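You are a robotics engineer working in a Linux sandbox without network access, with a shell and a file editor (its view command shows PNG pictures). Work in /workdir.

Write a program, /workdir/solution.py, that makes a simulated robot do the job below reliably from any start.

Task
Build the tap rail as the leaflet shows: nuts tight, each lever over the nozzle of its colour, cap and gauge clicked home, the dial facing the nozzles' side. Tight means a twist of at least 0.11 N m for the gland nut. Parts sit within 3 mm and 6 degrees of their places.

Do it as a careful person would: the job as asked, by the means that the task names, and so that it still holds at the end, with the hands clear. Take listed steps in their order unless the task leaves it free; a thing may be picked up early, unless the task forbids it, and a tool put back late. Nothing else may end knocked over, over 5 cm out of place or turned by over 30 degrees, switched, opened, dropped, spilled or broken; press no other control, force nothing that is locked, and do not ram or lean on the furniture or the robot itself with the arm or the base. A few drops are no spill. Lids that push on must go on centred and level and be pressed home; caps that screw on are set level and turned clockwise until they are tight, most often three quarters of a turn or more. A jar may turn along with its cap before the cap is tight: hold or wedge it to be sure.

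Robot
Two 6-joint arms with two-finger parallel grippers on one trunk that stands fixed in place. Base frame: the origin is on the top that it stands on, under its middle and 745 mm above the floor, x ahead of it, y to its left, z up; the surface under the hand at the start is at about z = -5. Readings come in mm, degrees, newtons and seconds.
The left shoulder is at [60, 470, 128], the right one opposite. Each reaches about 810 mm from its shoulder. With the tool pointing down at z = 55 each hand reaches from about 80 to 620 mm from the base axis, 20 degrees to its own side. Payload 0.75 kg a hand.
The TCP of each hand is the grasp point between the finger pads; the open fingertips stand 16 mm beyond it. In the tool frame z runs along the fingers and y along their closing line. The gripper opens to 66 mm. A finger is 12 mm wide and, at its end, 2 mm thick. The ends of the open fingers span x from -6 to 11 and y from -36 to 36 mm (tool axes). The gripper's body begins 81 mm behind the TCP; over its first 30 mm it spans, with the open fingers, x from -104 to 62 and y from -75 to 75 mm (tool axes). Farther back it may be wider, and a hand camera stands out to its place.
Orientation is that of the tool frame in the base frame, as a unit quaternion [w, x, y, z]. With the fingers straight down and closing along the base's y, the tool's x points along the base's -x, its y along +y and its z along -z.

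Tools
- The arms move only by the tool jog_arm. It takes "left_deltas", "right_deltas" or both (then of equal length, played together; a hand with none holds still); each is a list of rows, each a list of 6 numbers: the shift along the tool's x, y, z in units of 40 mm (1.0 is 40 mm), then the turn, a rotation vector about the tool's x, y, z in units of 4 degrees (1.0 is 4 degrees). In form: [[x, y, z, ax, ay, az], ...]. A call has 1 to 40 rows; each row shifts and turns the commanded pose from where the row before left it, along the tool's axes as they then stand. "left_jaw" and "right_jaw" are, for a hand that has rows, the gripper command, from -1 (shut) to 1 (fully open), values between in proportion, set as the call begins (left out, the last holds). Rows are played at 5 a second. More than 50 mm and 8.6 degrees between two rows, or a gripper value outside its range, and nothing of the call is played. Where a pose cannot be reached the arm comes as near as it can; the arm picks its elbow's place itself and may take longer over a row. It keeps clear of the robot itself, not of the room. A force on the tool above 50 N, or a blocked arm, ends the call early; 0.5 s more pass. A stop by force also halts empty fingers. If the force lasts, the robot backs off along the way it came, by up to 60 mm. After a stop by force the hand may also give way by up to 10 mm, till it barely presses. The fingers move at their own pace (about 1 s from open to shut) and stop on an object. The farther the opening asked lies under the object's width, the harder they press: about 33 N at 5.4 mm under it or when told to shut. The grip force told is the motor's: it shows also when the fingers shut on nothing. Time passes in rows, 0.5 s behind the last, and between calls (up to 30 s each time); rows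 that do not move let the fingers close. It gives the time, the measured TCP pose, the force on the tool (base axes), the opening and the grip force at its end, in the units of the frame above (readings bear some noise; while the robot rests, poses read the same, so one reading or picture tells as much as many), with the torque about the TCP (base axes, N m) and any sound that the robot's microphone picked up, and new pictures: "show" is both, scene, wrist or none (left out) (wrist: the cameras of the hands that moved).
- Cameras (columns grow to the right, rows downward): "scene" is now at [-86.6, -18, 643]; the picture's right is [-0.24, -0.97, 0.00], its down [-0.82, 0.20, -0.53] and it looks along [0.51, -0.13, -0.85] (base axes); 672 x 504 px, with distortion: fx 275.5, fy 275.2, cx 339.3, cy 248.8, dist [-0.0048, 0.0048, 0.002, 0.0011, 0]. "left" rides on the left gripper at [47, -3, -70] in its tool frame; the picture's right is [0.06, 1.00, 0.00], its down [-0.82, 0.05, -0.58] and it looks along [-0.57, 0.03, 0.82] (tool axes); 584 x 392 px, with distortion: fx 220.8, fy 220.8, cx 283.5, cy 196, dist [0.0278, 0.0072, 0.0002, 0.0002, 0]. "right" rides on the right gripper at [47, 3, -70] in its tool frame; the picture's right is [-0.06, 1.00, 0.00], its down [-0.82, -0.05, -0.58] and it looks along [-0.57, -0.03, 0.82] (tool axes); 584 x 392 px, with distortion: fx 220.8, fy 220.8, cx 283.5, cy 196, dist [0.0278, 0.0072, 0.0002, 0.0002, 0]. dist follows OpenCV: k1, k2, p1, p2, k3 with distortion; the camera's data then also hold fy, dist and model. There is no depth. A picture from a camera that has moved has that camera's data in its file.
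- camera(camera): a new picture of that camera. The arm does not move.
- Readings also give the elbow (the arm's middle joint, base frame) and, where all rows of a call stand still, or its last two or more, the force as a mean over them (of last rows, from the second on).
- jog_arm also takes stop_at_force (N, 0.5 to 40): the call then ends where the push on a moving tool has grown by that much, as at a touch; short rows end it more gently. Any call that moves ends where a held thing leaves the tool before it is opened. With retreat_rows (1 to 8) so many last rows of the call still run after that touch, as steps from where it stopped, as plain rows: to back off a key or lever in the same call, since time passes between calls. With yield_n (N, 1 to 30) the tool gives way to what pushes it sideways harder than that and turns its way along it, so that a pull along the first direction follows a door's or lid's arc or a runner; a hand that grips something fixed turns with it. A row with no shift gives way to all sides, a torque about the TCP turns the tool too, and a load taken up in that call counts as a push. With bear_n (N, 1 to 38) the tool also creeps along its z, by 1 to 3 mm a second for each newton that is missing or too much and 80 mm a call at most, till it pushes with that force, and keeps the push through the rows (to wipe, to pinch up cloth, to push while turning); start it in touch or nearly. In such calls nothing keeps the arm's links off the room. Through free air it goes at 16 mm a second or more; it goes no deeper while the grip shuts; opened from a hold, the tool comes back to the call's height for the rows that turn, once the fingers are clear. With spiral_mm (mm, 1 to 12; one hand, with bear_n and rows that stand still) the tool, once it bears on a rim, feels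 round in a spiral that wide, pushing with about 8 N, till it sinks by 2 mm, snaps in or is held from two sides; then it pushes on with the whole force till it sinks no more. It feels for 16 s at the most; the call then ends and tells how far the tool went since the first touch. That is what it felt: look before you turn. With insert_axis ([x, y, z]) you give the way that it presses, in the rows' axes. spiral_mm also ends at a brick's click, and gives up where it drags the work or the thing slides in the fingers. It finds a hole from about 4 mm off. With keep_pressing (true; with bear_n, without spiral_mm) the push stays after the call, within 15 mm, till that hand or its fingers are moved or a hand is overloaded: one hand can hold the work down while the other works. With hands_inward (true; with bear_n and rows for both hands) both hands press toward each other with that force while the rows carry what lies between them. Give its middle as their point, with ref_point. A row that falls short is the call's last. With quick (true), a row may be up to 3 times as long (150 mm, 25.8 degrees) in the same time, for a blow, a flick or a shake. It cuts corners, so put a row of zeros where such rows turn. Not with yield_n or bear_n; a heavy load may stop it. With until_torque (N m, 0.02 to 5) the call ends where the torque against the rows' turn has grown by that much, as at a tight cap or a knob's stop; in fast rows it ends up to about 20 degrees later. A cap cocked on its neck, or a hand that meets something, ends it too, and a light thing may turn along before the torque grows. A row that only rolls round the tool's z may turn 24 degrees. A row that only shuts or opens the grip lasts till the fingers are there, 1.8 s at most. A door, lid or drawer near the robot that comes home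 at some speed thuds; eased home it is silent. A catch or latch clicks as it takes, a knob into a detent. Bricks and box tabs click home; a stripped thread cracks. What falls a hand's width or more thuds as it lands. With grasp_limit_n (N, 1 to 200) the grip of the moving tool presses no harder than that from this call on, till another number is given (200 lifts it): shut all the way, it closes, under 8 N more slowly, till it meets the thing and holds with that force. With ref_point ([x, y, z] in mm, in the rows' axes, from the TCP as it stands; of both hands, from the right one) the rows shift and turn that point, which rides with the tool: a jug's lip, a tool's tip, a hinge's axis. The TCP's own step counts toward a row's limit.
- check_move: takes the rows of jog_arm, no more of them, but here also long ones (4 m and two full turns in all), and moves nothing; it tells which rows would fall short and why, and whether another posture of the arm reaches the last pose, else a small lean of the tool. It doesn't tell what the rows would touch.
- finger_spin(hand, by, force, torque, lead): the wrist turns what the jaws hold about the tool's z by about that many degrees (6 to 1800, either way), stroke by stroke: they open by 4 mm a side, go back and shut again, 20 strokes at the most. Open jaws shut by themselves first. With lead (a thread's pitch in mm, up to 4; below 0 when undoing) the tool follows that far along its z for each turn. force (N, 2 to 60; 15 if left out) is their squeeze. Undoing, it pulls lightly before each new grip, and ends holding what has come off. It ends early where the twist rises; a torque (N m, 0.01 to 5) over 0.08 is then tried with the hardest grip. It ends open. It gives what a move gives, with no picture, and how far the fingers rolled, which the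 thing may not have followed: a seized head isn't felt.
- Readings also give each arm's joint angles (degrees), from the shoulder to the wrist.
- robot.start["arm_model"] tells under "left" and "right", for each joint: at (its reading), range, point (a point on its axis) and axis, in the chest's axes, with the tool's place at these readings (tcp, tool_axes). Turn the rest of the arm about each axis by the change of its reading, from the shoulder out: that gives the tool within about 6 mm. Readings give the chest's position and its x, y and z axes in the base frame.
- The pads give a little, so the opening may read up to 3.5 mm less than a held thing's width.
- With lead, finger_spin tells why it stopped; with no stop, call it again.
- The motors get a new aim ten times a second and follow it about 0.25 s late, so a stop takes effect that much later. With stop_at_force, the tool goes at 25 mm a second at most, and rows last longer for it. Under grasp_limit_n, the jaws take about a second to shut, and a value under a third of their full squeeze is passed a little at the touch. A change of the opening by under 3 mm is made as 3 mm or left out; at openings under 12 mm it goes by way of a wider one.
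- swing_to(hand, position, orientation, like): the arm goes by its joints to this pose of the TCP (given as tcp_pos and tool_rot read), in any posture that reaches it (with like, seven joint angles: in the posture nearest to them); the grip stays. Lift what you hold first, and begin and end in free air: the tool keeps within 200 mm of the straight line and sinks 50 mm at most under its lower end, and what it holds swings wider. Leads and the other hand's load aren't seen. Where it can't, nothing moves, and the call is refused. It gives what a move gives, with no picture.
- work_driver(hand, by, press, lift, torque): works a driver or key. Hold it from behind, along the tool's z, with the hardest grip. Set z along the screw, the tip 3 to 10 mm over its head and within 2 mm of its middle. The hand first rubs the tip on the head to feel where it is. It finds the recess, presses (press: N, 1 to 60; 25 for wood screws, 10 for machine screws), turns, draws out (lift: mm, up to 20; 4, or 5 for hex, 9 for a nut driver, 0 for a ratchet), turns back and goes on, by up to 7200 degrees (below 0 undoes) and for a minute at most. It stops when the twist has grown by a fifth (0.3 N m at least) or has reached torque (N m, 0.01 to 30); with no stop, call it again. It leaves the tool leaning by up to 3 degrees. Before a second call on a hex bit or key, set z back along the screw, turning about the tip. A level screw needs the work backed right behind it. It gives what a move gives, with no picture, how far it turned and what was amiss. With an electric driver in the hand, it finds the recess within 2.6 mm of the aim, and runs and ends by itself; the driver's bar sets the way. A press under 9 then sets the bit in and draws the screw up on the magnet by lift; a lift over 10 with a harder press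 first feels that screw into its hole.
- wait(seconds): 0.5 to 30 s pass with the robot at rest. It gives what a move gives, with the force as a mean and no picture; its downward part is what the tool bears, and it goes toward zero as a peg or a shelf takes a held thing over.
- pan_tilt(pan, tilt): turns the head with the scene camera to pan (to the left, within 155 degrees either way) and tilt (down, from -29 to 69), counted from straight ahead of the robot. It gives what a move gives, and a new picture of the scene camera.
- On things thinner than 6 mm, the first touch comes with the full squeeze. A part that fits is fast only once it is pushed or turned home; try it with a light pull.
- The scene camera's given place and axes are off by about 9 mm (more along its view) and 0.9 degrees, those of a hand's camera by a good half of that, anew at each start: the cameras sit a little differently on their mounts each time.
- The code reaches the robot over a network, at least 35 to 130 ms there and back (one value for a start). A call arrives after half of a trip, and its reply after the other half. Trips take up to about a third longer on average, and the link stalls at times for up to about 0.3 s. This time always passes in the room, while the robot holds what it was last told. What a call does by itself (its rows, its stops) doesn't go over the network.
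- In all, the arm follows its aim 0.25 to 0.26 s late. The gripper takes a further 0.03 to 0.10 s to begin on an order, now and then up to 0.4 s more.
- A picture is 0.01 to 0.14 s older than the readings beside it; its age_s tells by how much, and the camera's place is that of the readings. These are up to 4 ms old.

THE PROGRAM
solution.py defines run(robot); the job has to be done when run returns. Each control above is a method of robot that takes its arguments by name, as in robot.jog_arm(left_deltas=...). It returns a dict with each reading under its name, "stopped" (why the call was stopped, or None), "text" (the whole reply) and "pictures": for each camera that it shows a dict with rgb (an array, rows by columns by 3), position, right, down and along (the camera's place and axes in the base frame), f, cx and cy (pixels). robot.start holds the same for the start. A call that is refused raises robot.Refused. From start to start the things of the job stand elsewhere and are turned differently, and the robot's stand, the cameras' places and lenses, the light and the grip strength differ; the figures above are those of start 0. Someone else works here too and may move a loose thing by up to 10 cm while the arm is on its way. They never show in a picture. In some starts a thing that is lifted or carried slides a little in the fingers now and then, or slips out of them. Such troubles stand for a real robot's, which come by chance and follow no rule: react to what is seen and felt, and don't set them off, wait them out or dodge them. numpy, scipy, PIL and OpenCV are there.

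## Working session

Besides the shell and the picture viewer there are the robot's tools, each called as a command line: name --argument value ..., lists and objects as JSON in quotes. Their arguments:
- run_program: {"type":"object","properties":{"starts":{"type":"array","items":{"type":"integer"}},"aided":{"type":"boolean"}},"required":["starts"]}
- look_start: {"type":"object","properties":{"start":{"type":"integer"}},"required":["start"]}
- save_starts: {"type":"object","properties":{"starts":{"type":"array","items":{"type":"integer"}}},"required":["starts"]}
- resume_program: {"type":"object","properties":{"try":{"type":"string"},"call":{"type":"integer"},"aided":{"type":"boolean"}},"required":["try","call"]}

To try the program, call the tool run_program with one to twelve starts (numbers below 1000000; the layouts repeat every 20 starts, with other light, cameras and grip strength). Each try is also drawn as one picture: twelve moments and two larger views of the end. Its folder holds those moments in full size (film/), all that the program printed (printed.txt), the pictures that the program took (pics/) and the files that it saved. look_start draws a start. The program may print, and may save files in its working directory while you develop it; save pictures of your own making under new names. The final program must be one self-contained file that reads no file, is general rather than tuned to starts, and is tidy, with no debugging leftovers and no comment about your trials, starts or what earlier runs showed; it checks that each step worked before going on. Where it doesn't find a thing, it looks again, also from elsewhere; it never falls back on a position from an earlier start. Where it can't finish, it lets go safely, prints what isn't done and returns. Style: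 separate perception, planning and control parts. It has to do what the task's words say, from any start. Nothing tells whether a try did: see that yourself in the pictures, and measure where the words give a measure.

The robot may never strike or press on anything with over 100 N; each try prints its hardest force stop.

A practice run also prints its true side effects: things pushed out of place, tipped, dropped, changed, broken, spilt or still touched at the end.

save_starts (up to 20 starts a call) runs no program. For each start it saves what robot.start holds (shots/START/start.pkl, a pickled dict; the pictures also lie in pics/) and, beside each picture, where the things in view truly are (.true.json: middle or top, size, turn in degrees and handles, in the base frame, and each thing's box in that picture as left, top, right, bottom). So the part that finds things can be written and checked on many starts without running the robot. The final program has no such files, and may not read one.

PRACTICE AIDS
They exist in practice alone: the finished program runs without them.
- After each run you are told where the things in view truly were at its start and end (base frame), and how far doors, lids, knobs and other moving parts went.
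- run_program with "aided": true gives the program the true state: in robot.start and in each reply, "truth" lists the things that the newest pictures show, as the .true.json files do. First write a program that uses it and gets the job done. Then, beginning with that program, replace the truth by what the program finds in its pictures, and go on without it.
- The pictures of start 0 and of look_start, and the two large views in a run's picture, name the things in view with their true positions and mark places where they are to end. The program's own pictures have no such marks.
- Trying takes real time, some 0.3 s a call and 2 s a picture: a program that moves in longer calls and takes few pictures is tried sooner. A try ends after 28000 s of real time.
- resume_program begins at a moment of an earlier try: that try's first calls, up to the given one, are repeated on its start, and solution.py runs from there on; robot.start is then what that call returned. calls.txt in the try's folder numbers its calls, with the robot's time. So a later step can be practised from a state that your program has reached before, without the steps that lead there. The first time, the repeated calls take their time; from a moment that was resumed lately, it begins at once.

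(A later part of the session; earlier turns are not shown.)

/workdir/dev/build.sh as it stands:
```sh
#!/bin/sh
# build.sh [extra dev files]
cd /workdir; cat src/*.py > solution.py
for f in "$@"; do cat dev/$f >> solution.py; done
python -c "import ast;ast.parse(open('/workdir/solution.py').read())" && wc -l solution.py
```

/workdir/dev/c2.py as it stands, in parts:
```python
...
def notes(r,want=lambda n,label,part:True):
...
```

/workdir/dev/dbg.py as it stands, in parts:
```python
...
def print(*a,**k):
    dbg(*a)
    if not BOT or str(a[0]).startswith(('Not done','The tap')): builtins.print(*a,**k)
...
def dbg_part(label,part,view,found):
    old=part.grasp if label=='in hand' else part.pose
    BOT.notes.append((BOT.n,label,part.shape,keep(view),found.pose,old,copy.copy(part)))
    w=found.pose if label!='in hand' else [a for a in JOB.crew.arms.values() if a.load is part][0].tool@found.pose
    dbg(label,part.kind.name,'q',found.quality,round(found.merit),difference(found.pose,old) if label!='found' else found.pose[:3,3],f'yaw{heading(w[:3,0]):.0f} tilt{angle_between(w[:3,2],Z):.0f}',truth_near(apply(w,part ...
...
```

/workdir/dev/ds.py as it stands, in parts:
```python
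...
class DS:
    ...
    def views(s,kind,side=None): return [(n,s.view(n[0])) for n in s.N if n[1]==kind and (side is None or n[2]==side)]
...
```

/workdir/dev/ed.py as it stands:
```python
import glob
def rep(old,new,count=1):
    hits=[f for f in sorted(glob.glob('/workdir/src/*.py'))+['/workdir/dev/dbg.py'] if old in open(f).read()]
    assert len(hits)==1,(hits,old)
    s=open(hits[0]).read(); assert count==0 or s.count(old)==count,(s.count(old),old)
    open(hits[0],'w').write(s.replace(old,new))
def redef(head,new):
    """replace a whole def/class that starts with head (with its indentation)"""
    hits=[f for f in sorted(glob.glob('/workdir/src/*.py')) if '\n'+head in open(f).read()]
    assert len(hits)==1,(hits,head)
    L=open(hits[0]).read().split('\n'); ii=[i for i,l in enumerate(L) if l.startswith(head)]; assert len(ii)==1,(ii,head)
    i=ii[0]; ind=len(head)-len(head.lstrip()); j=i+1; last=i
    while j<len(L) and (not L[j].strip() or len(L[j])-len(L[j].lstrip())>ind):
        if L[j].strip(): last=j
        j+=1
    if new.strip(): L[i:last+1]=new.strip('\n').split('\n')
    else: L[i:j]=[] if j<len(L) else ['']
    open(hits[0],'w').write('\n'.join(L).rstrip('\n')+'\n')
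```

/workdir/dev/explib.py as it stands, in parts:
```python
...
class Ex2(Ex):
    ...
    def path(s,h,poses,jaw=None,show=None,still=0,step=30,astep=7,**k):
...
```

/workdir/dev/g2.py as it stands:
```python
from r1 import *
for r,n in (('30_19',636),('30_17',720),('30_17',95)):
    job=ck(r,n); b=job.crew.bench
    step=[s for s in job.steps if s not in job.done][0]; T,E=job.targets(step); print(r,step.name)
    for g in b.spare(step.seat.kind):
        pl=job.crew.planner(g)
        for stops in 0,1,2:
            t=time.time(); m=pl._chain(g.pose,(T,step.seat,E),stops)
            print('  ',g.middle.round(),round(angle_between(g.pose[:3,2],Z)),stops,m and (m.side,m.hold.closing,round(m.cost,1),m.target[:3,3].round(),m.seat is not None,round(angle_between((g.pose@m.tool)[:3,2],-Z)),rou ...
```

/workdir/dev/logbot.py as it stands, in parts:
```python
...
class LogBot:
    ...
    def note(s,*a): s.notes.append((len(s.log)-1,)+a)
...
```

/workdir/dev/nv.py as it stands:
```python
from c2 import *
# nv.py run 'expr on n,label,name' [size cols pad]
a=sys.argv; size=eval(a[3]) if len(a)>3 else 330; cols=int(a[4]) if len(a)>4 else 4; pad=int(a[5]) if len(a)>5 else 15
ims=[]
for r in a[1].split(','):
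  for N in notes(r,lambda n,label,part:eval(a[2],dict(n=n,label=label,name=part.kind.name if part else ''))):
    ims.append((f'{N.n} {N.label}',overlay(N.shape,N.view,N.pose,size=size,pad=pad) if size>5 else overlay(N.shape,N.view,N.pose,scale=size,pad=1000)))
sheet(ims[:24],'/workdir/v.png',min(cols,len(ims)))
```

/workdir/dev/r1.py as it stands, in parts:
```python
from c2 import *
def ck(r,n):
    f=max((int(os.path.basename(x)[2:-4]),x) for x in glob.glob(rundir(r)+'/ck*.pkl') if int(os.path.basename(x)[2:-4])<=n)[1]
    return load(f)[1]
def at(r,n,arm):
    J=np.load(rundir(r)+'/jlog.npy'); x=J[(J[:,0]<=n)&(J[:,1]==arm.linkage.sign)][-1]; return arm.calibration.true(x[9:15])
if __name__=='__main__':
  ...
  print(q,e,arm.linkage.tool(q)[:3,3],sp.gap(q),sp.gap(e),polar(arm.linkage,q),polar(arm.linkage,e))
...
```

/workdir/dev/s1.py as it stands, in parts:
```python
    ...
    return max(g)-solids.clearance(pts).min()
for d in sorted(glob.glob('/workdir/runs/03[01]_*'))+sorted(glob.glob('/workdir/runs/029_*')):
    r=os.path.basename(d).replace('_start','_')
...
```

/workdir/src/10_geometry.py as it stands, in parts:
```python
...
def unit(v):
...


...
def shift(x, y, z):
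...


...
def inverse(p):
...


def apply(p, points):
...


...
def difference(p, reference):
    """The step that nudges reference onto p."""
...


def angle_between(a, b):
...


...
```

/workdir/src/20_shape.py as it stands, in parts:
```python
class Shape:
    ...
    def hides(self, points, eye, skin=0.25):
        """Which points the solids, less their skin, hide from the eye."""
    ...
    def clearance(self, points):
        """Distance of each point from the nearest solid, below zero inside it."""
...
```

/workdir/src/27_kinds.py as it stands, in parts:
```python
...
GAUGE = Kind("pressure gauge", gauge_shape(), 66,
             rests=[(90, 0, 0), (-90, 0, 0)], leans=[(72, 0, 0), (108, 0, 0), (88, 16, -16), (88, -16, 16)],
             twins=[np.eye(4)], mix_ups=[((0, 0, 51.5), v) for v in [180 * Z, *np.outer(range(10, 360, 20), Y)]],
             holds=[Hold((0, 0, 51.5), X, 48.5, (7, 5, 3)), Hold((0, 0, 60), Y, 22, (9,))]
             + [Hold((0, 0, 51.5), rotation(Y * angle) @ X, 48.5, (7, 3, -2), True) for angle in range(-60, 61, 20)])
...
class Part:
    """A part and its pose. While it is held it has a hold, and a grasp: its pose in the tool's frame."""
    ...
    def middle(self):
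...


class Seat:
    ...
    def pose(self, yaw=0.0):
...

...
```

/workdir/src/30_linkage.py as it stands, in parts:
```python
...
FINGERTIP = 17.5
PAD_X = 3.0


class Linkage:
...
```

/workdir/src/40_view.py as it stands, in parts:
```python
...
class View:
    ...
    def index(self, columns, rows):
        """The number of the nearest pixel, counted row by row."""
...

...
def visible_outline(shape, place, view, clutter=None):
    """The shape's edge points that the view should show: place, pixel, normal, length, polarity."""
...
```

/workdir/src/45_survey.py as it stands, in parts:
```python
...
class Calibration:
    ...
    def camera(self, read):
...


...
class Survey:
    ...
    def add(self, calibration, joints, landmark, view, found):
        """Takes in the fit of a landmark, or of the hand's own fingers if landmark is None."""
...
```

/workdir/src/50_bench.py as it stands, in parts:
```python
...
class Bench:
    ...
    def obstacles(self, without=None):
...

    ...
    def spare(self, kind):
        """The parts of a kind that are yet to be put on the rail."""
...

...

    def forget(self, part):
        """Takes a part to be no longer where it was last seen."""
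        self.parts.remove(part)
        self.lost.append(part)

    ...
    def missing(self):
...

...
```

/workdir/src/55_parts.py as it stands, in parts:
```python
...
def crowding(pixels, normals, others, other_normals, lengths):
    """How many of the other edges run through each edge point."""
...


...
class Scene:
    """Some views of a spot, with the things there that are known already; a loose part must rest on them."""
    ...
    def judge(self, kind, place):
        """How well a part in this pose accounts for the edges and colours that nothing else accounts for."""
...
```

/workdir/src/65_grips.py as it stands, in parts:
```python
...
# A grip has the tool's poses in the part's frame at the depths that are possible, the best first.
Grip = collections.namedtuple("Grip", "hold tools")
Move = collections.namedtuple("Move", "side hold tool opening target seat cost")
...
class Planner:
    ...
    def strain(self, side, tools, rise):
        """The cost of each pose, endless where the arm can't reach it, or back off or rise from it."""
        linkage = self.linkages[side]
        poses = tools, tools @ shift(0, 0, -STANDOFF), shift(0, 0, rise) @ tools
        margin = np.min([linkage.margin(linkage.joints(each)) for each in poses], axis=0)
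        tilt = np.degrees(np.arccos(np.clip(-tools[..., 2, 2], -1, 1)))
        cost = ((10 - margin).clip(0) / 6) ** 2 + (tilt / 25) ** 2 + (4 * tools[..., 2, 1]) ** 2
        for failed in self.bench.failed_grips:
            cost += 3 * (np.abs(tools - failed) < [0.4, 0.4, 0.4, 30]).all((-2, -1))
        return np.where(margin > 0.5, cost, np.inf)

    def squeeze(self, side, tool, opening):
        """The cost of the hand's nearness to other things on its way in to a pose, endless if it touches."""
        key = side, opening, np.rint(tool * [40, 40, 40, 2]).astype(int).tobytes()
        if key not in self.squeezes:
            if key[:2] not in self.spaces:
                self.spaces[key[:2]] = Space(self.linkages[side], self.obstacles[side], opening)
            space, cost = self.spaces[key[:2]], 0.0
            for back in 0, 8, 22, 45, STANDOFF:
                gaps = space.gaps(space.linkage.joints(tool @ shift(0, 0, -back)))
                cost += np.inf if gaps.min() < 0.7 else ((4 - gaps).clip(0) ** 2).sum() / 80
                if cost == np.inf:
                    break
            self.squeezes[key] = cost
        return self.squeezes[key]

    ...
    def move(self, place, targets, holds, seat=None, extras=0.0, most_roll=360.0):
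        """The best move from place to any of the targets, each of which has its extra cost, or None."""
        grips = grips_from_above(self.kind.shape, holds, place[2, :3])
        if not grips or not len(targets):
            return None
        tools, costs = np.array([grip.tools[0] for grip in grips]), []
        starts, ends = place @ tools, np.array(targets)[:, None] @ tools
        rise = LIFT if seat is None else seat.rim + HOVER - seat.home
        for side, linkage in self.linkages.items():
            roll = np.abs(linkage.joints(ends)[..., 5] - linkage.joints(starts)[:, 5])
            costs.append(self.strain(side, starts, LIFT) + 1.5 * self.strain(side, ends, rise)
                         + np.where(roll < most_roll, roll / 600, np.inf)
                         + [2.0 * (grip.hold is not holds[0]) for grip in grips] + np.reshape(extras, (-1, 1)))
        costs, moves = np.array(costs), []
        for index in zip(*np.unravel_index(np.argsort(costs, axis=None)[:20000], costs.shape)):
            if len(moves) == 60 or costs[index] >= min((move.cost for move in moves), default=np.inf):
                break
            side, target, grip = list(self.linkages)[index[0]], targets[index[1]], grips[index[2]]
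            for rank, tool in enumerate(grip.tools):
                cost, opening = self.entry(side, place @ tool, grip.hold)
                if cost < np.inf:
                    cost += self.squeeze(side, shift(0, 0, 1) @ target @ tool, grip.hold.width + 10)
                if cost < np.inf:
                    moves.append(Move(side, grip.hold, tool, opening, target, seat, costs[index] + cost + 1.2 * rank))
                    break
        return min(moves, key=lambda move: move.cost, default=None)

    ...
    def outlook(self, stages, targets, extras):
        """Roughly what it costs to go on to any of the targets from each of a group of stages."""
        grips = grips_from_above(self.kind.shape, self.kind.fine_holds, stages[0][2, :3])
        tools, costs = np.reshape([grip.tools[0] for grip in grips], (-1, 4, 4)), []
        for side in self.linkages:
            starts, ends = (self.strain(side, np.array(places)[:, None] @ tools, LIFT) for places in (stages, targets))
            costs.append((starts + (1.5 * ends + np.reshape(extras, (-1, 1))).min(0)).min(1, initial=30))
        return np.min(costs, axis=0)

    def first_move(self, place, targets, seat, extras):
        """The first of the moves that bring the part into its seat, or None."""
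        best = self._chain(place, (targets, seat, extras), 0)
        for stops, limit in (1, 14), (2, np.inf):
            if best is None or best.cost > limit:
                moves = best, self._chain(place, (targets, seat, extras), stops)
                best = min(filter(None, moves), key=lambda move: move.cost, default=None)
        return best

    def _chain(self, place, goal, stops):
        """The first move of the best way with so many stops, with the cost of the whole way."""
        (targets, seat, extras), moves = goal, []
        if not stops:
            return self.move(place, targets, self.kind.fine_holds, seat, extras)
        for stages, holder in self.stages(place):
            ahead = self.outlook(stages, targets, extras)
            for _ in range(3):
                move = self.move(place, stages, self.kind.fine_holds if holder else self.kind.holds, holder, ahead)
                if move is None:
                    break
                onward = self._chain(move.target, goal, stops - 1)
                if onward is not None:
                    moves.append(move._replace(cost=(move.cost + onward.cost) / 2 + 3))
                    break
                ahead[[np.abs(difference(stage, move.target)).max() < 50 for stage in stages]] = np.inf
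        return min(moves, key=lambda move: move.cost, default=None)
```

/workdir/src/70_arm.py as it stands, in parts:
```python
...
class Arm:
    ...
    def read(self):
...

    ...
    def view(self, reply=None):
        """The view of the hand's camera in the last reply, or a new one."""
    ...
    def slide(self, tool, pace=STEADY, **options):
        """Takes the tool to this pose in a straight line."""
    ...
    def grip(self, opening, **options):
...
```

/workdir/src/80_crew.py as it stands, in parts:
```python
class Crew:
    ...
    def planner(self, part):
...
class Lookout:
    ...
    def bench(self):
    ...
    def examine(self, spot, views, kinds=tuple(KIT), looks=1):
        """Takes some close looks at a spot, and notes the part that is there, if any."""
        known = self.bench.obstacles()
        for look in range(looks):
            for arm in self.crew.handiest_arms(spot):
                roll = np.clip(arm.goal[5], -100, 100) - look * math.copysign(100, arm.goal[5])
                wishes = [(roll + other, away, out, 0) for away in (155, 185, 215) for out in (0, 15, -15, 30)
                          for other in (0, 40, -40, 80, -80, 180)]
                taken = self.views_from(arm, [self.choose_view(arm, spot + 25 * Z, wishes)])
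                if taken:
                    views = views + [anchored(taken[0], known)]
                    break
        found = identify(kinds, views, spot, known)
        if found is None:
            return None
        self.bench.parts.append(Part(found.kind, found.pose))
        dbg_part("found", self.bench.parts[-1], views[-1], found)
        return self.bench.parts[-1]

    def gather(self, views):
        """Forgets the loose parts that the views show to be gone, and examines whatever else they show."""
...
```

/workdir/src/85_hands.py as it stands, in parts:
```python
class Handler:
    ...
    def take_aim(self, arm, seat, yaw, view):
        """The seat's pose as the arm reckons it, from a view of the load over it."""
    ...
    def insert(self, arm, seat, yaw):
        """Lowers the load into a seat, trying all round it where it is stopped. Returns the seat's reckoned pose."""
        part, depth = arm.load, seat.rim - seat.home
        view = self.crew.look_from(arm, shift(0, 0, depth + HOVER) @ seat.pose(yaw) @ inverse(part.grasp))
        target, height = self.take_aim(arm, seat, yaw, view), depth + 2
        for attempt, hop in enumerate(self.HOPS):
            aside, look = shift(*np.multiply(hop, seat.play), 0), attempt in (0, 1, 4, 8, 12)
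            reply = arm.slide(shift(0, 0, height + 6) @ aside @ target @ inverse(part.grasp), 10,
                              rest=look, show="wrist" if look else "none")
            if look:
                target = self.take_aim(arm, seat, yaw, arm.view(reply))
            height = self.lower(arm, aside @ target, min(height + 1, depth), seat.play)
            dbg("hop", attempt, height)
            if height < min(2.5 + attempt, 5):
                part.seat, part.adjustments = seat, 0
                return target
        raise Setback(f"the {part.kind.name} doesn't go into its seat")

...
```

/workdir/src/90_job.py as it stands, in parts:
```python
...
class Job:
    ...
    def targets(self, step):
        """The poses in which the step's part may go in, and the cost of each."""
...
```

View /workdir/v.png

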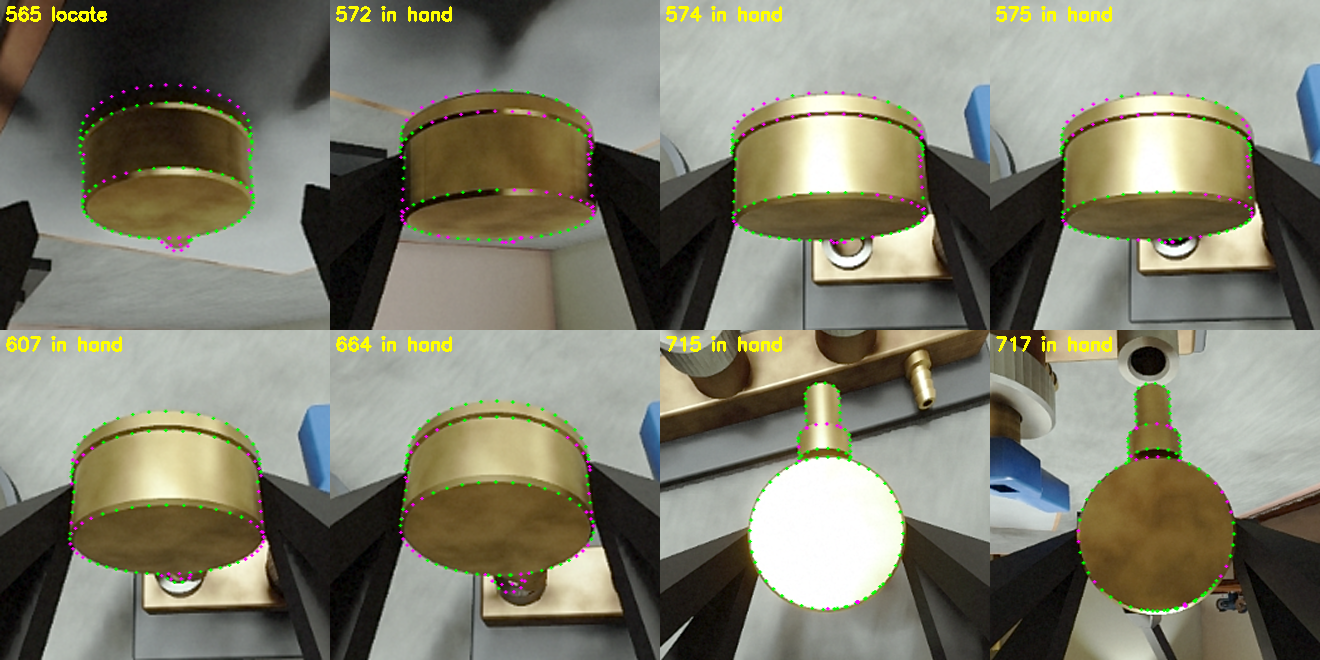

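```bash
cd /workdir/dev && ./S 31 59 605 622 "END\| low \|hop\|press [0-9]\|lever\|cap" | cut -c1-160; echo; ./S 31 67 567 600 "END\| low \|hop\|press [0-9]\|lever\|cap\|SETB" | cut -c1-170; echo;  ./S 31 61 700 734 "END\| low \|press [0-9]\|lever\|cap\|SETB" | cut -c1-170
```

```text
608 locate pressure gauge q 0.77 197 [-0.6 2.3 -2.4 -0.0 -0.2 -1.7] yaw148 tilt90 T[2.4 0.1 6.6] yaw150 tilt90
608 MOVE pressure gauge [188.2 -103.1 -1.2] right hold (0 0 51.50) tilts 15 75 open 64.50 to [452.4 -282.8 -1.0] seat cost 12.65 cpu 138
609 locate pressure gauge q 0.63 129 [2.3 0.7 -0.9 -0.3 0.2 0.6] yaw149 tilt90 T[0.5 -0.8 7.8] yaw150 tilt90
610 locate pressure gauge q 0.61 130 [2.6 1.1 -0.9 -0.3 0.1 0.8] yaw150 tilt91 T[-1.7 -2.1 9.0] yaw150 tilt90
613 reached err [-0.1 -0.2 0.7 0.1 0.3 0.1] F [1.1 1.8 2.1] T -0.01 w 64.80 roll 8
615 in hand pressure gauge q 0.67 163 [0.1 0.3 -0.1 0.1 -0.7 0.3] yaw149 tilt90 T[-0.2 -1.1 4.4] yaw150 tilt90
617 in hand pressure gauge q 0.82 219 [0.3 0.1 0.3 -0.3 -1.6 0.2] yaw28 tilt1 T[0.3 2.6 4.3] yaw28 tilt0
617 base s 0.30 210 [0.0 0.7 -1.1 0.1 0.3 0.1]
617 pressure gauge, clicked home: the rail or a board is no longer where it was
617 SETBACK sight_base < take_aim < insert < set_in < bring < advance < do
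620 landmark ((0.74 [-0.6 -0.5 0.3 0.3 -0.0 0.1]) (0.74 [-0.6 -0.5 0.3 0.3 -0.0 0.1]))
621 landmark ((0.93 [0.0 -0.4 -0.3 0.2 0.1 0.0]) (0.93 [0.0 -0.4 -0.3 0.2 0.1 0.0]))

568 locate pressure gauge q 0.72 97 [-5.1 -6.2 0.1 -0.1 -0.2 10.8] yaw14 tilt90 T[4.7 0.9 4.3] yaw2 tilt90
568 pressure gauge, clicked home: the pressure gauge lies otherwise than it seemed
568 MOVE pressure gauge [232.8 -290.2 14.3] right hold (0 0 51.50) tilts 50 40 open 64.50 to [312.8 -185.8 22.1] seat cost 8.20 cpu 154
569 locate pressure gauge q 0.71 76 [10.3 4.7 -2.4 -0.0 0.6 -11.7] yaw2 tilt90 T[2.0 -2.7 6.7] yaw2 tilt90
569 pressure gauge, clicked home: the pressure gauge lies otherwise than it seemed
569 MOVE pressure gauge [233.6 -289.2 13.7] right hold (0 0 51.50) tilts 52 40 open 64.50 to [312.8 -185.8 22.1] seat cost 11.77 cpu 155
570 locate pressure gauge q 0.84 166 [-0.9 -0.2 -2.1 -3.0 -0.6 0.4] yaw2 tilt89 T[2.2 -0.1 4.4] yaw2 tilt90
571   ! jog_arm right hand out of reach, approached as far as the arm can: row 3 (row 3: the arm would meet the robot's body; short by 13.0 mm and 1.0 degrees)
571 pressure gauge, clicked home: a pose is out of the right arm's reach
574 MOVE pressure gauge [233.0 -289.4 14.2] right hold (0 0 51.50) tilts 49 40 open 64.50 to [312.8 -185.8 22.1] seat cost 11.10 cpu 155
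576 locate pressure gauge q 0.39 1 [0.0 2.6 -2.2 0.3 0.2 0.3] yaw2 tilt89 T[2.0 -2.7 6.8] yaw2 tilt90
576 pressure gauge, clicked home: the pressure gauge is no longer where it was
582 landmark ((0.76 [0.4 0.1 0.4 0.0 0.5 -0.0]) (0.76 [0.4 0.1 0.4 0.0 0.5 -0.0]))
585 landmark ((0.97 [0.5 0.1 -0.4 0.1 -0.3 -0.0]) (0.97 [0.5 0.1 -0.4 0.0 -0.3 -0.0]))
588 landmark ((0.92 [-0.2 0.1 -0.5 -0.4 0.4 0.0]) (0.92 [-0.2 0.1 -0.5 -0.4 0.4 0.0]))
590 identify [290.8 -187.6 -7.9] ((pre -0.18 -78))

703 ===== pressure gauge, clicked home real 1339 cpu 130 sim 1238.1
703 MOVE pressure gauge [330.4 -430.0 18.7] right hold (0 0 51.50) tilts 46 45 open 64.50 to [419.5 -351.1 5.8] seat cost 7.38 cpu 132
704 locate pressure gauge q 0.79 247 [0.0 -7.7 -2.4 -1.5 -4.9 -0.4] yaw129 tilt88 T[2.6 -0.4 4.1] yaw128 tilt90
705 locate pressure gauge q 0.92 279 [-1.4 -1.3 -1.9 0.9 2.7 -0.4] yaw129 tilt90 T[3.8 1.2 7.0] yaw128 tilt90
708 reached err [0.8 0.5 0.6 -0.2 0.2 0.2] F [7.9 4.3 4.1] T -0.13 w 64.30 roll -14
710 CHANGED tap rail parts board [363.0 -359.0 12.0] -91.00 0 -> [365.0 -364.0 12.0] -90.00 0
710 in hand pressure gauge q 0.79 213 [1.3 -1.3 0.1 1.1 0.1 -0.9] yaw129 tilt90 T[5.7 0.8 5.4] yaw129 tilt90
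712 in hand pressure gauge q 0.94 277 [-0.2 -0.0 0.5 -0.1 -0.7 -0.1] yaw131 tilt1 T[1.5 -1.8 4.0] yaw131 tilt0
712 base s 0.76 460 [2.2 -12.2 -0.4 -0.1 -0.1 -0.6]
713 in hand pressure gauge q 0.84 246 [-1.2 -0.1 0.1 -0.0 -2.5 -0.2] yaw130 tilt2 T[2.3 -0.9 3.7] yaw130 tilt1
713 base s 0.58 498 [0.7 0.8 -0.8 -0.1 0.0 0.0]
721 hop 0 1.04
724 inspect pressure gauge q 0.87 245 [0.6 -0.0 -0.8 0.5 0.1 -1.1] yaw129 tilt0 T[1.8 -0.9 4.5] yaw130 tilt1
724 sits pressure gauge [-0.9 1.0 -0.5 -0.5 -0.1 -140.8]
724 MOVE pressure gauge [421.1 -364.1 54.1] right hold (0 0 51.50) tilts 0 0 open 64.50 to [380.2 -84.9 25.8] seat cost 0.30 cpu 133
725 locate pressure gauge q 0.80 188 [-3.2 -2.6 1.1 -2.0 1.5 0.8] yaw130 tilt2 T[5.6 1.1 3.5] yaw130 tilt0
726 locate pressure gauge q 0.85 289 [-0.2 -0.2 -1.7 0.2 -0.3 0.0] yaw130 tilt2 T[5.9 1.5 5.1] yaw130 tilt0
730 reached err [-0.1 -0.9 -1.9 -0.1 0.3 -0.1] F [1.4 0.3 1.8] T 0.03 w 64.90 roll 157
732 CHANGED tap rail parts board [365.0 -364.0 12.0] -90.00 0 -> [363.0 -364.0 12.0] -90.00 0
732 in hand pressure gauge q 0.58 176 [-0.1 0.0 0.1 -0.0 0.2 0.3] yaw130 tilt2 T[5.7 1.8 4.6] yaw130 tilt0
734 in hand pressure gauge q 0.51 131 [-0.8 -0.1 0.0 0.1 -0.8 -0.6] yaw-19 tilt1 T[4.1 -2.8 5.8] yaw-19 tilt2
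734 base s 0.62 1371 [0.7 -1.1 0.6 -0.1 -0.0 0.1]
```

```bash
cd /workdir/dev && python nv.py 31_67 '"gauge" in name and 560<n<690' 260 5 60;  ./S 31 67 591 700 "END\| low \|hop\|press [0-9]\|lever\|cap\|SETB\|base\|in hand\|locate" | cut -c1-170
```

```text
633 MOVE pressure gauge [233.3 -286.9 11.8] right hold (0 0 51.50) tilts 20 70 open 64.50 to [377.2 -344.2 2.1] seat cost 9.99 cpu 171
638 reached err [0.8 0.1 0.7 0.0 0.0 -0.4] F [0.8 -0.4 3.2] T 0.07 w 65.90 roll 94
642 pressure gauge, clicked home: the rail or a board is no longer where it was
645 landmark ()
649 landmark ((0.98 [-0.4 -0.4 -0.5 0.1 -0.2 -0.0]) (0.98 [-0.4 -0.4 -0.5 0.1 -0.2 -0.0]))
654 landmark ((0.53 [0.4 0.3 -0.5 -0.3 0.2 -0.0]) (0.53 [0.4 0.4 -0.5 -0.3 0.2 -0.1]) (0.57 [-0.3 -0.2 -0.3 -0.6 0.4 0.0]) (0.57 [-0.3 -0.1 -0.4 -0.6 0.4 0.0]) (0.69 [-0.
665 MOVE pressure gauge [147.4 6.8 2.7] right hold (0 0 51.50) tilts 51 40 open 64.50 to [313.2 -185.6 22.1] seat cost 9.66 cpu 176
671 reached err [-0.1 -0.4 -0.6 -0.1 0.2 0.1] F [-2.0 -4.9 1.8] T 0.17 w 64.60 roll -125
687 inspect pressure gauge q 0.92 246 [-1.3 -0.3 -1.0 0.1 1.0 0.1] yaw-98 tilt1 T[0.4 1.0 5.1] yaw-97 tilt0
687 sits pressure gauge [-0.1 -0.7 -1.4 -1.2 0.1 0.2]
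693 reached err [1.0 0.2 -0.2 -0.1 0.1 -0.2] F [0.8 0.3 2.1] T 0.00 w 64.60 roll 56
699   ! jog_arm heard: snap
```

View /workdir/v.png

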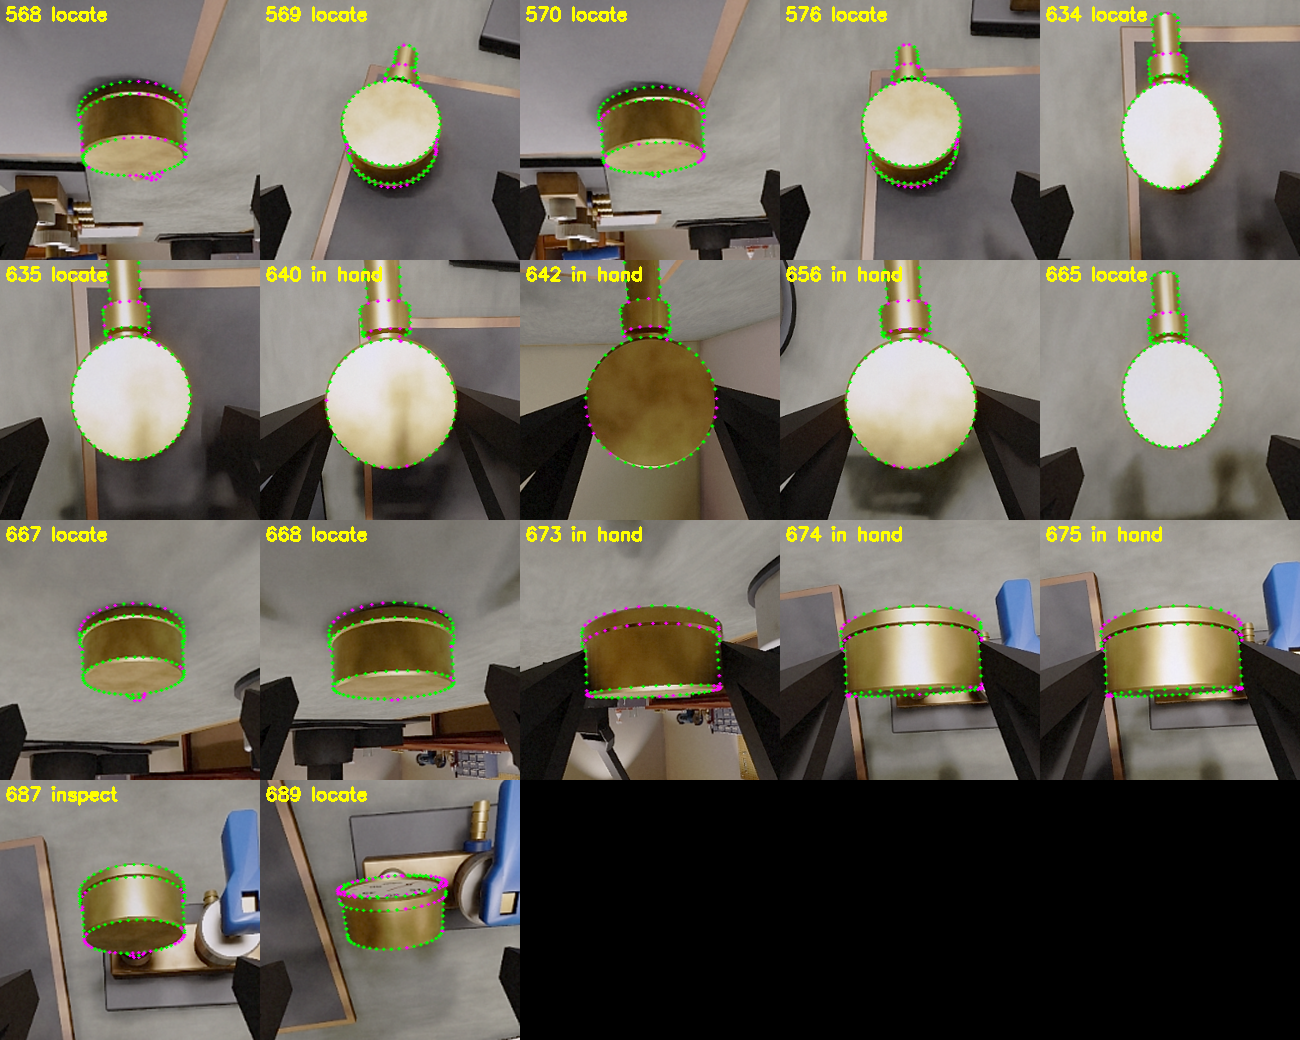

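```bash
cd /workdir/dev && cat > s3.py <<'E'
from r1 import *
job=ck('31_67',567); b=job.crew.bench
print([(p.kind.name,p.middle.round()) for p in b.parts if p.seat is None], b.lost)
for nt in notes('31_67',lambda n,l,p:p is not None and 'gauge' in p.kind.name and (568<=n<=576)):
    p=[x for x in b.parts if x.kind is nt.part.kind][0]; p.pose=nt.old; sc=Scene([nt.view],b.obstacles(p),p.middle)
    _, pixels, normals, lengths, polarity = visible_outline(GAUGE.shape, nt.pose, nt.view, sc.solids)
    print(nt.n,nt.view.eye,len(pixels),lengths.sum(),crowding(pixels, normals, *sc.lines[0]).mean(),sc.lines[0][2].max(),sc.judge(GAUGE,nt.pose)[2:])
E
python s3.py; sed -n 1,148p ../src/40_view.py | grep -n "def visible_outline" -A22
```

```text
[('pressure gauge', array([ 229., -285.,   14.])), ('pressure gauge', array([ 234., -289.,   14.]))] []
568 [ 233.96 -422.03   71.73] 115 527.7336912680705 0.6069128641687657 5.194154486479934 (np.float64(0.7244712707390178), np.float64(96.73264167675461))
569 [ 253.33 -372.13  133.54] 112 521.2649960800504 0.7348006510505226 2.6977622690692775 (np.float64(0.7055186510453552), np.float64(76.09922668652307))
570 [ 234.34 -427.09   65.28] 112 485.5456158245743 0.5438972608568897 4.595112333182845 (np.float64(0.5738484250403817), np.float64(62.90393314578203))
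576 [ 235.87 -373.81  134.37] 110 513.5762818758973 0.6855120948105013 2.70009978146531 (np.float64(0.6674710719875032), np.float64(73.30387884690276))
124:def visible_outline(shape, place, view, clutter=None):
125-    """The shape's edge points that the view should show: place, pixel, normal, length, polarity."""
126-    eye = apply(inverse(place), view.eye)
127-    points, steps, polarity = shape.outline(eye)
128-    world = apply(place, points)
129-    pixels = view.project(world)
130-    keep = np.flatnonzero(view.shows(pixels) | view.between_fingers(world) & (np.abs(2 * pixels / view.size - 1) < 0.98).all(1))
131-    keep = keep[~shape.hides(points[keep], eye)] if len(keep) else keep
132-    if clutter is not None and len(keep):
133-        keep = keep[~clutter.hides(world[keep], view.eye, skin=1.5)]
134-    step = (view.project(apply(place, points[keep] + 0.1 * steps[keep])) - pixels[keep]) * 10
135-    normals = unit(step)[:, ::-1] * [-1, 1]
136-    return world[keep], pixels[keep], normals, np.linalg.norm(step, axis=1), polarity[keep]
137-
138-
139-def match_edges(shape, place, view, reach, clutter=None):
140-    world, pixels, normals, length, polarity = visible_outline(shape, place, view, clutter)
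141-    if not len(world):
142-        return Edges(pixels, np.zeros((0, 6)), length, length, length)
143-    offset, trust = view.nearest_edges(pixels, normals, polarity, reach)
144-    p = view.local(world)
145-    flat = normals * view.focal / p[:, 2:]
146-    by_shift = np.c_[flat, -(flat * p[:, :2]).sum(1) / p[:, 2]] @ view.pose[:3, :3].T
```

```bash
cd /workdir/dev && grep -B1 "found pressure" ../runs/031_start67/log.txt | cut -c1-200; cat > e12.py <<'E'
from ed import *
rep("""        if found is None:
            return None
        self.bench.parts.append(Part(found.kind, found.pose))
        dbg_part("found", self.bench.parts[-1], views[-1], found)
        return self.bench.parts[-1]
""","""        if found is None:
            return None
        part = Part(found.kind, found.pose)
        self.bench.note(part)
        dbg_part("found", part, views[-1], found)
        return part
""")
rep("""    def forget(self, part):""","""    def note(self, part):
        \"\"\"Adds a newly found part. Where a loose one was taken to be, it replaces it or is left out.\"\"\"
        core = apply(part.pose, part.kind.core)
        for other in self.parts:
            if other.seat is None and np.mean(other.shape.clearance(apply(inverse(other.pose), core)) < 0) > 0.3:
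                if part.kind is other.kind or part.kind in self.missing():
                    self.parts[self.parts.index(other)] = part
                return
        self.parts.append(part)

    def forget(self, part):""")
rep("""        tilt = np.degrees(np.arccos(np.clip(-tools[..., 2, 2], -1, 1)))
        cost = ((10 - margin).clip(0) / 6) ** 2 + (tilt / 25) ** 2 + (4 * tools[..., 2, 1]) ** 2
""","""        tilt, gaze = (np.degrees(np.arccos(np.clip(-tools[..., 2, :3] @ axis, -1, 1))) for axis in (Z, HAND_GAZE))
        cost = ((10 - margin).clip(0) / 6) ** 2 + ((gaze - 78).clip(0) / 6) ** 2
        cost += (tilt / 25) ** 2 + (4 * tools[..., 2, 1]) ** 2
""")
rep("PAD_X = 3.0\n","PAD_X = 3.0\nHAND_EYE, HAND_GAZE = np.array([47.0, 0, -70]), unit([-0.57, 0, 0.82])\n")
rep("""Grip = collections.namedtuple("Grip", "hold tools")""","""Grip = collections.namedtuple("Grip", "hold tools")""")
rep("""                         + [2.0 * (grip.hold is not holds[0]) for grip in grips] + np.reshape(extras, (-1, 1)))""",
"""                         + self.awkwardness(grips) + np.reshape(extras, (-1, 1)))""")
rep("""            costs.append((starts + (1.5 * ends + np.reshape(extras, (-1, 1))).min(0)).min(1, initial=30))""",
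"""            ends = (1.5 * ends + np.reshape(extras, (-1, 1))).min(0)
            costs.append((starts + ends + self.awkwardness(grips)).min(1, initial=30))""")
rep("""    def squeeze(self, side, tool, opening):""","""    def awkwardness(self, grips):
        \"\"\"The cost of each grip itself: a second choice of hold, or one that hides the gauge's stem from the camera.\"\"\"
        eyes = [apply(grip.tools[0], HAND_EYE) for grip in grips]
        blind = [self.kind is GAUGE and GAUGE.shape.hides(np.array([(8.0, 0, 8)]), eye)[0] for eye in eyes]
        return 4.0 * np.array(blind) + [2.0 * (grip.hold is not self.kind.holds[0]) for grip in grips]

    def squeeze(self, side, tool, opening):""")
redef("    def _chain(",'''
    def _chain(self, place, goal, stops):
        """The first move of the best way with so many stops, with the cost of the whole way."""
        (targets, seat, extras), moves = goal, []
        if not stops:
            return self.move(place, targets, self.kind.fine_holds, seat, extras)
        for stages, holder in self.stages(place):
            holds, weight = (self.kind.fine_holds, 0.8) if holder else (self.kind.holds, 0.5)
            ahead = self.outlook(stages, targets, extras)
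            for _ in range(3):
                move = self.move(place, stages, holds, holder, ahead / weight)
                if move is None:
                    break
                apart = np.array([np.abs(difference(stage, move.target)).max() for stage in stages])
                onward = self._chain(move.target, goal, stops - 1)
                if onward is not None:
                    moves.append(move._replace(cost=weight * move.cost - ahead[apart.argmin()] + onward.cost + 3))
                    break
                ahead[apart < 50] = np.inf
        return min(moves, key=lambda move: move.cost, default=None)
''')
rep("""            aside, look = shift(*np.multiply(hop, seat.play), 0), attempt in (0, 1, 4, 8, 12)
            reply = arm.slide(shift(0, 0, height + 6) @ aside @ target @ inverse(part.grasp), 10,
                              rest=look, show="wrist" if look else "none")
            if look:
                target = self.take_aim(arm, seat, yaw, arm.view(reply))
""","""            aside = shift(*np.multiply(hop, seat.play), 0)
            reply = arm.slide(shift(0, 0, height + 6) @ aside @ target @ inverse(part.grasp), 10, rest=1, show="wrist")
            target = self.take_aim(arm, seat, yaw, arm.view(reply))
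""")
E
PYTHONPATH=. python3 e12.py; cat > g4.py <<'E'
from r1 import *
seen=set()
for d in sorted(glob.glob('/workdir/runs/03[01]_*')+glob.glob('/workdir/runs/02[6-9]_*'),reverse=True):
    r=os.path.basename(d).replace('_start','_'); lay=int(r.split('_')[1])%20
    if lay in seen: continue
    try: job=ck(r,min(int(os.path.basename(x)[2:-4]) for x in glob.glob(d+'/ck*.pkl')))
    except Exception as e: continue
    seen.add(lay); b=job.crew.bench; step=job.steps[-1]; T,E=job.targets(step)
    if not b.spare(GAUGE): continue
    g=b.spare(GAUGE)[0]; b.parts=[g]
    for s in job.steps[:-1]:
        p=Part(s.seat.kind,s.seat.pose()); p.seat=s.seat; b.parts.append(p)
    pl=job.crew.planner(g); out=[]
    for stops in 0,1,2:
        m=pl._chain(g.pose,(T,step.seat,E),stops)
        out.append(m and f"{m.side[0]} {m.cost:.1f} {'table' if m.seat is None else 'seat' if m.seat is step.seat else 'holder'} {angle_between((g.pose@m.tool)[:3,2],-Z):.0f}/{angle_between((m.target@m.tool)[:3,2],-Z):.0f} b{pl.awkwardness([Grip(m.hold,[m.tool])])[0]:.0f}")
    print(lay,out)
E
python g4.py
```

```text
28 identify [237.2 -307.3 -7.9] ((tap 0.07 -123) (gla 0.20 -86) (yel 0.04 -107) (bla 0.06 -98) (pre 0.65 363))
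28 found pressure gauge q 0.65 363 [226.4 -236.6 12.8] yaw3 tilt90 T[6.7 -4.2 4.4] yaw2 tilt90
--
505 identify [252.1 -305.7 -7.9] ((tap 0.16 -30) (gla 0.37 20) (yel -0.09 -37) (bla 0.15 -33) (pre 0.68 307))
505 found pressure gauge q 0.68 307 [232.6 -240.4 14.5] yaw1 tilt92 T[1.6 -0.4 4.4] yaw2 tilt90
8 ['r 11.0 seat 50/40 b0', 'r 13.2 holder 50/40 b0', 'r 17.4 holder 50/40 b0']
7 ['r 8.2 seat 50/40 b0', 'r 11.3 holder 50/40 b0', 'r 15.6 holder 50/40 b0']
6 [None, 'r 19.9 holder 25/65 b4', 'r 18.1 table 3/0 b0']
5 [None, 'r 13.4 table 16/5 b0', 'r 16.4 table 16/5 b0']
2 [None, 'r 17.5 table 0/0 b0', 'r 16.0 table 0/0 b0']
1 [None, 'r 11.8 holder 46/45 b0', 'r 16.1 holder 46/45 b0']
19 [None, 'r 62.3 table 4/5 b2', 'r 53.8 table 4/5 b2']
17 ['r 11.8 seat 50/40 b0', 'r 13.1 holder 50/40 b0', 'r 15.0 table 1/0 b0']
14 ['r 8.7 seat 46/45 b0', 'r 11.7 holder 46/45 b0', 'r 16.0 holder 46/45 b0']
3 [None, 'l 19.7 holder 31/55 b4', 'r 17.9 table 17/5 b0']
0 ['r 10.4 seat 50/40 b0', 'r 11.2 holder 50/40 b0', 'r 15.4 holder 50/40 b0']
16 [None, 'r 27.6 holder 38/50 b4', 'r 22.6 table 15/5 b0']
15 [None, 'r 12.0 table 1/0 b0', 'r 15.0 table 1/0 b0']
4 [None, 'r 24.4 holder 45/45 b0', 'r 28.7 holder 45/45 b0']
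```

```bash
cd /workdir/dev && cat > e13.py <<'E'
from ed import *
rep("""        for stages, holder in self.stages(place):
            holds, weight = (self.kind.fine_holds, 0.8) if holder else (self.kind.holds, 0.5)
            ahead = self.outlook(stages, targets, extras)
""","""        groups = list(self.stages(place))
        for _ in range(stops if groups else 0):
            aheads = [self.outlook(stages, targets, extras) for stages, _ in groups]
            targets, extras = [stage for stages, _ in groups for stage in stages], np.concatenate(aheads)
        for k, (stages, holder) in enumerate(groups):
            (holds, weight), ahead = (self.kind.fine_holds, 0.8) if holder else (self.kind.holds, 0.5), aheads[k]
""")
E
PYTHONPATH=. python3 e13.py; python - <<'E'
s=open('g4.py').read()
s=s[:s.index("    for stops in 0,1,2:")]+'''    P=g.pose; t=time.time()
    for k in range(5):
        m=pl.first_move(P,T,step.seat,E)
        out.append(m and f"{m.side[0]} {m.cost:.1f} {m.target[:2,3].round() if m.seat is None else 'seat' if m.seat is step.seat else 'holder'} {angle_between((P@m.tool)[:3,2],-Z):.0f}/{angle_between((m.target@m.tool)[:3,2],-Z):.0f} b{pl.awkwardness([Grip(m.hold,[m.tool])])[0]:.0f}")
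        if m is None or m.seat is step.seat: break
        P=m.target
    print(lay,out,round(time.time()-t))
'''
open('g4.py','w').write(s)
E
python g4.py
```

```text
8 ['r 11.0 seat 50/40 b0'] 0
7 ['r 8.2 seat 50/40 b0'] 0
6 ['r 19.9 holder 25/65 b4', 'r 1.9 seat 20/20 b0'] 2
5 ['r 13.4 [  40. -148.] 16/5 b0', 'l 8.7 seat 45/45 b0'] 2
2 ['r 17.5 [ 197. -239.] 0/0 b0', 'r 12.9 seat 40/50 b4'] 2
1 ['r 11.8 holder 46/45 b0', 'r 1.9 seat 20/20 b0'] 2
19 ['r 62.3 [ 225. -159.] 4/5 b2', 'r 49.8 holder 15/75 b0', 'r 1.7 seat 20/20 b0'] 3
17 ['r 11.8 seat 50/40 b0'] 0
14 ['r 8.7 seat 46/45 b0'] 0
3 ['l 19.7 holder 31/55 b4', 'r 1.8 seat 20/20 b0'] 3
0 ['r 10.4 seat 50/40 b0'] 0
16 ['r 27.6 holder 38/50 b4', 'r 11.1 seat 35/35 b6'] 3
15 ['r 12.0 [67. 82.] 1/0 b0', 'l 8.6 seat 45/45 b0'] 2
4 ['r 24.4 holder 45/45 b0', 'r 14.5 seat 45/45 b6'] 6
```

```bash
cd /workdir/dev && cat > e14.py <<'E'
from ed import *
rep("for stops, limit in (1, 14), (2, np.inf):","for stops, limit in (1, 14), (2, 19):")
rep("""            for _ in range(3):
                move = self.move(place, stages, holds, holder, ahead / weight)
                if move is None:
                    break
                apart = np.array([np.abs(difference(stage, move.target)).max() for stage in stages])
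                onward = self._chain(move.target, goal, stops - 1)
                if onward is not None:
                    moves.append(move._replace(cost=weight * move.cost - ahead[apart.argmin()] + onward.cost + 3))
                    break
                ahead[apart < 50] = np.inf
""","""            for _ in range(8 // stops):
                move = self.move(place, stages, holds, holder, ahead / weight)
                if move is None or any(other.cost < weight * move.cost + 3 * stops + 3 for other in moves):
                    break
                apart = np.array([np.abs(difference(stage, move.target)).max() for stage in stages])
                onward = self._chain(move.target, goal, stops - 1)
                if onward is not None:
                    moves.append(move._replace(cost=weight * move.cost - ahead[apart.argmin()] + onward.cost + 3))
                ahead[apart < 50] = np.inf
""")
E
PYTHONPATH=. python3 e14.py; python g4.py; python g2.py | tail -3
```

```text
8 ['r 11.0 seat 50/40 b0'] 0
7 ['r 8.2 seat 50/40 b0'] 0
6 ['r 14.9 [232. -69.] 3/0 b0', 'r 11.7 holder 45/45 b0', 'r 1.9 seat 20/20 b0'] 9
5 ['r 13.4 [  40. -148.] 16/5 b0', 'l 8.7 seat 45/45 b0'] 2
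2 ['r 13.2 [ 254. -266.] 0/0 b0', 'r 8.5 seat 45/45 b0'] 4
1 ['r 11.8 holder 46/45 b0', 'r 1.9 seat 20/20 b0'] 2
19 ['r 15.0 [98. 46.] 4/5 b2', 'l 10.9 seat 40/50 b0'] 6
17 ['r 11.8 seat 50/40 b0'] 0
14 ['r 8.7 seat 46/45 b0'] 0
3 ['r 18.3 [ 144. -222.] 17/5 b0', 'r 13.5 holder 40/50 b0', 'r 1.8 seat 20/20 b0'] 9
0 ['r 10.4 seat 50/40 b0'] 0
16 ['r 16.6 [  54. -138.] 15/5 b0', 'l 12.4 seat 45/45 b4'] 6
15 ['r 13.5 holder 45/45 b0', 'r 1.8 seat 20/20 b0'] 2
4 ['r 18.2 [318. -81.] 1/0 b0', 'l 15.2 [198. 113.] 0/0 b0', 'l 12.2 seat 45/45 b0'] 40
   [408. 223.  -0.] 87 0 ('left', None, np.float64(77.6), array([205.,  29.,  21.]), True, 16, 80) 0.4
   [408. 223.  -0.] 87 1 ('left', None, np.float64(13.6), array([454., 291.,  -0.]), False, 8, 9) 2.3
   [408. 223.  -0.] 87 2 ('left', None, np.float64(12.2), array([454., 291.,  -0.]), False, 8, 9) 3.7
```

```bash
cd /workdir; python dev/names.py; sh dev/build.sh dbg.py
```

```text
unused globals {'os'}
2723 solution.py
```

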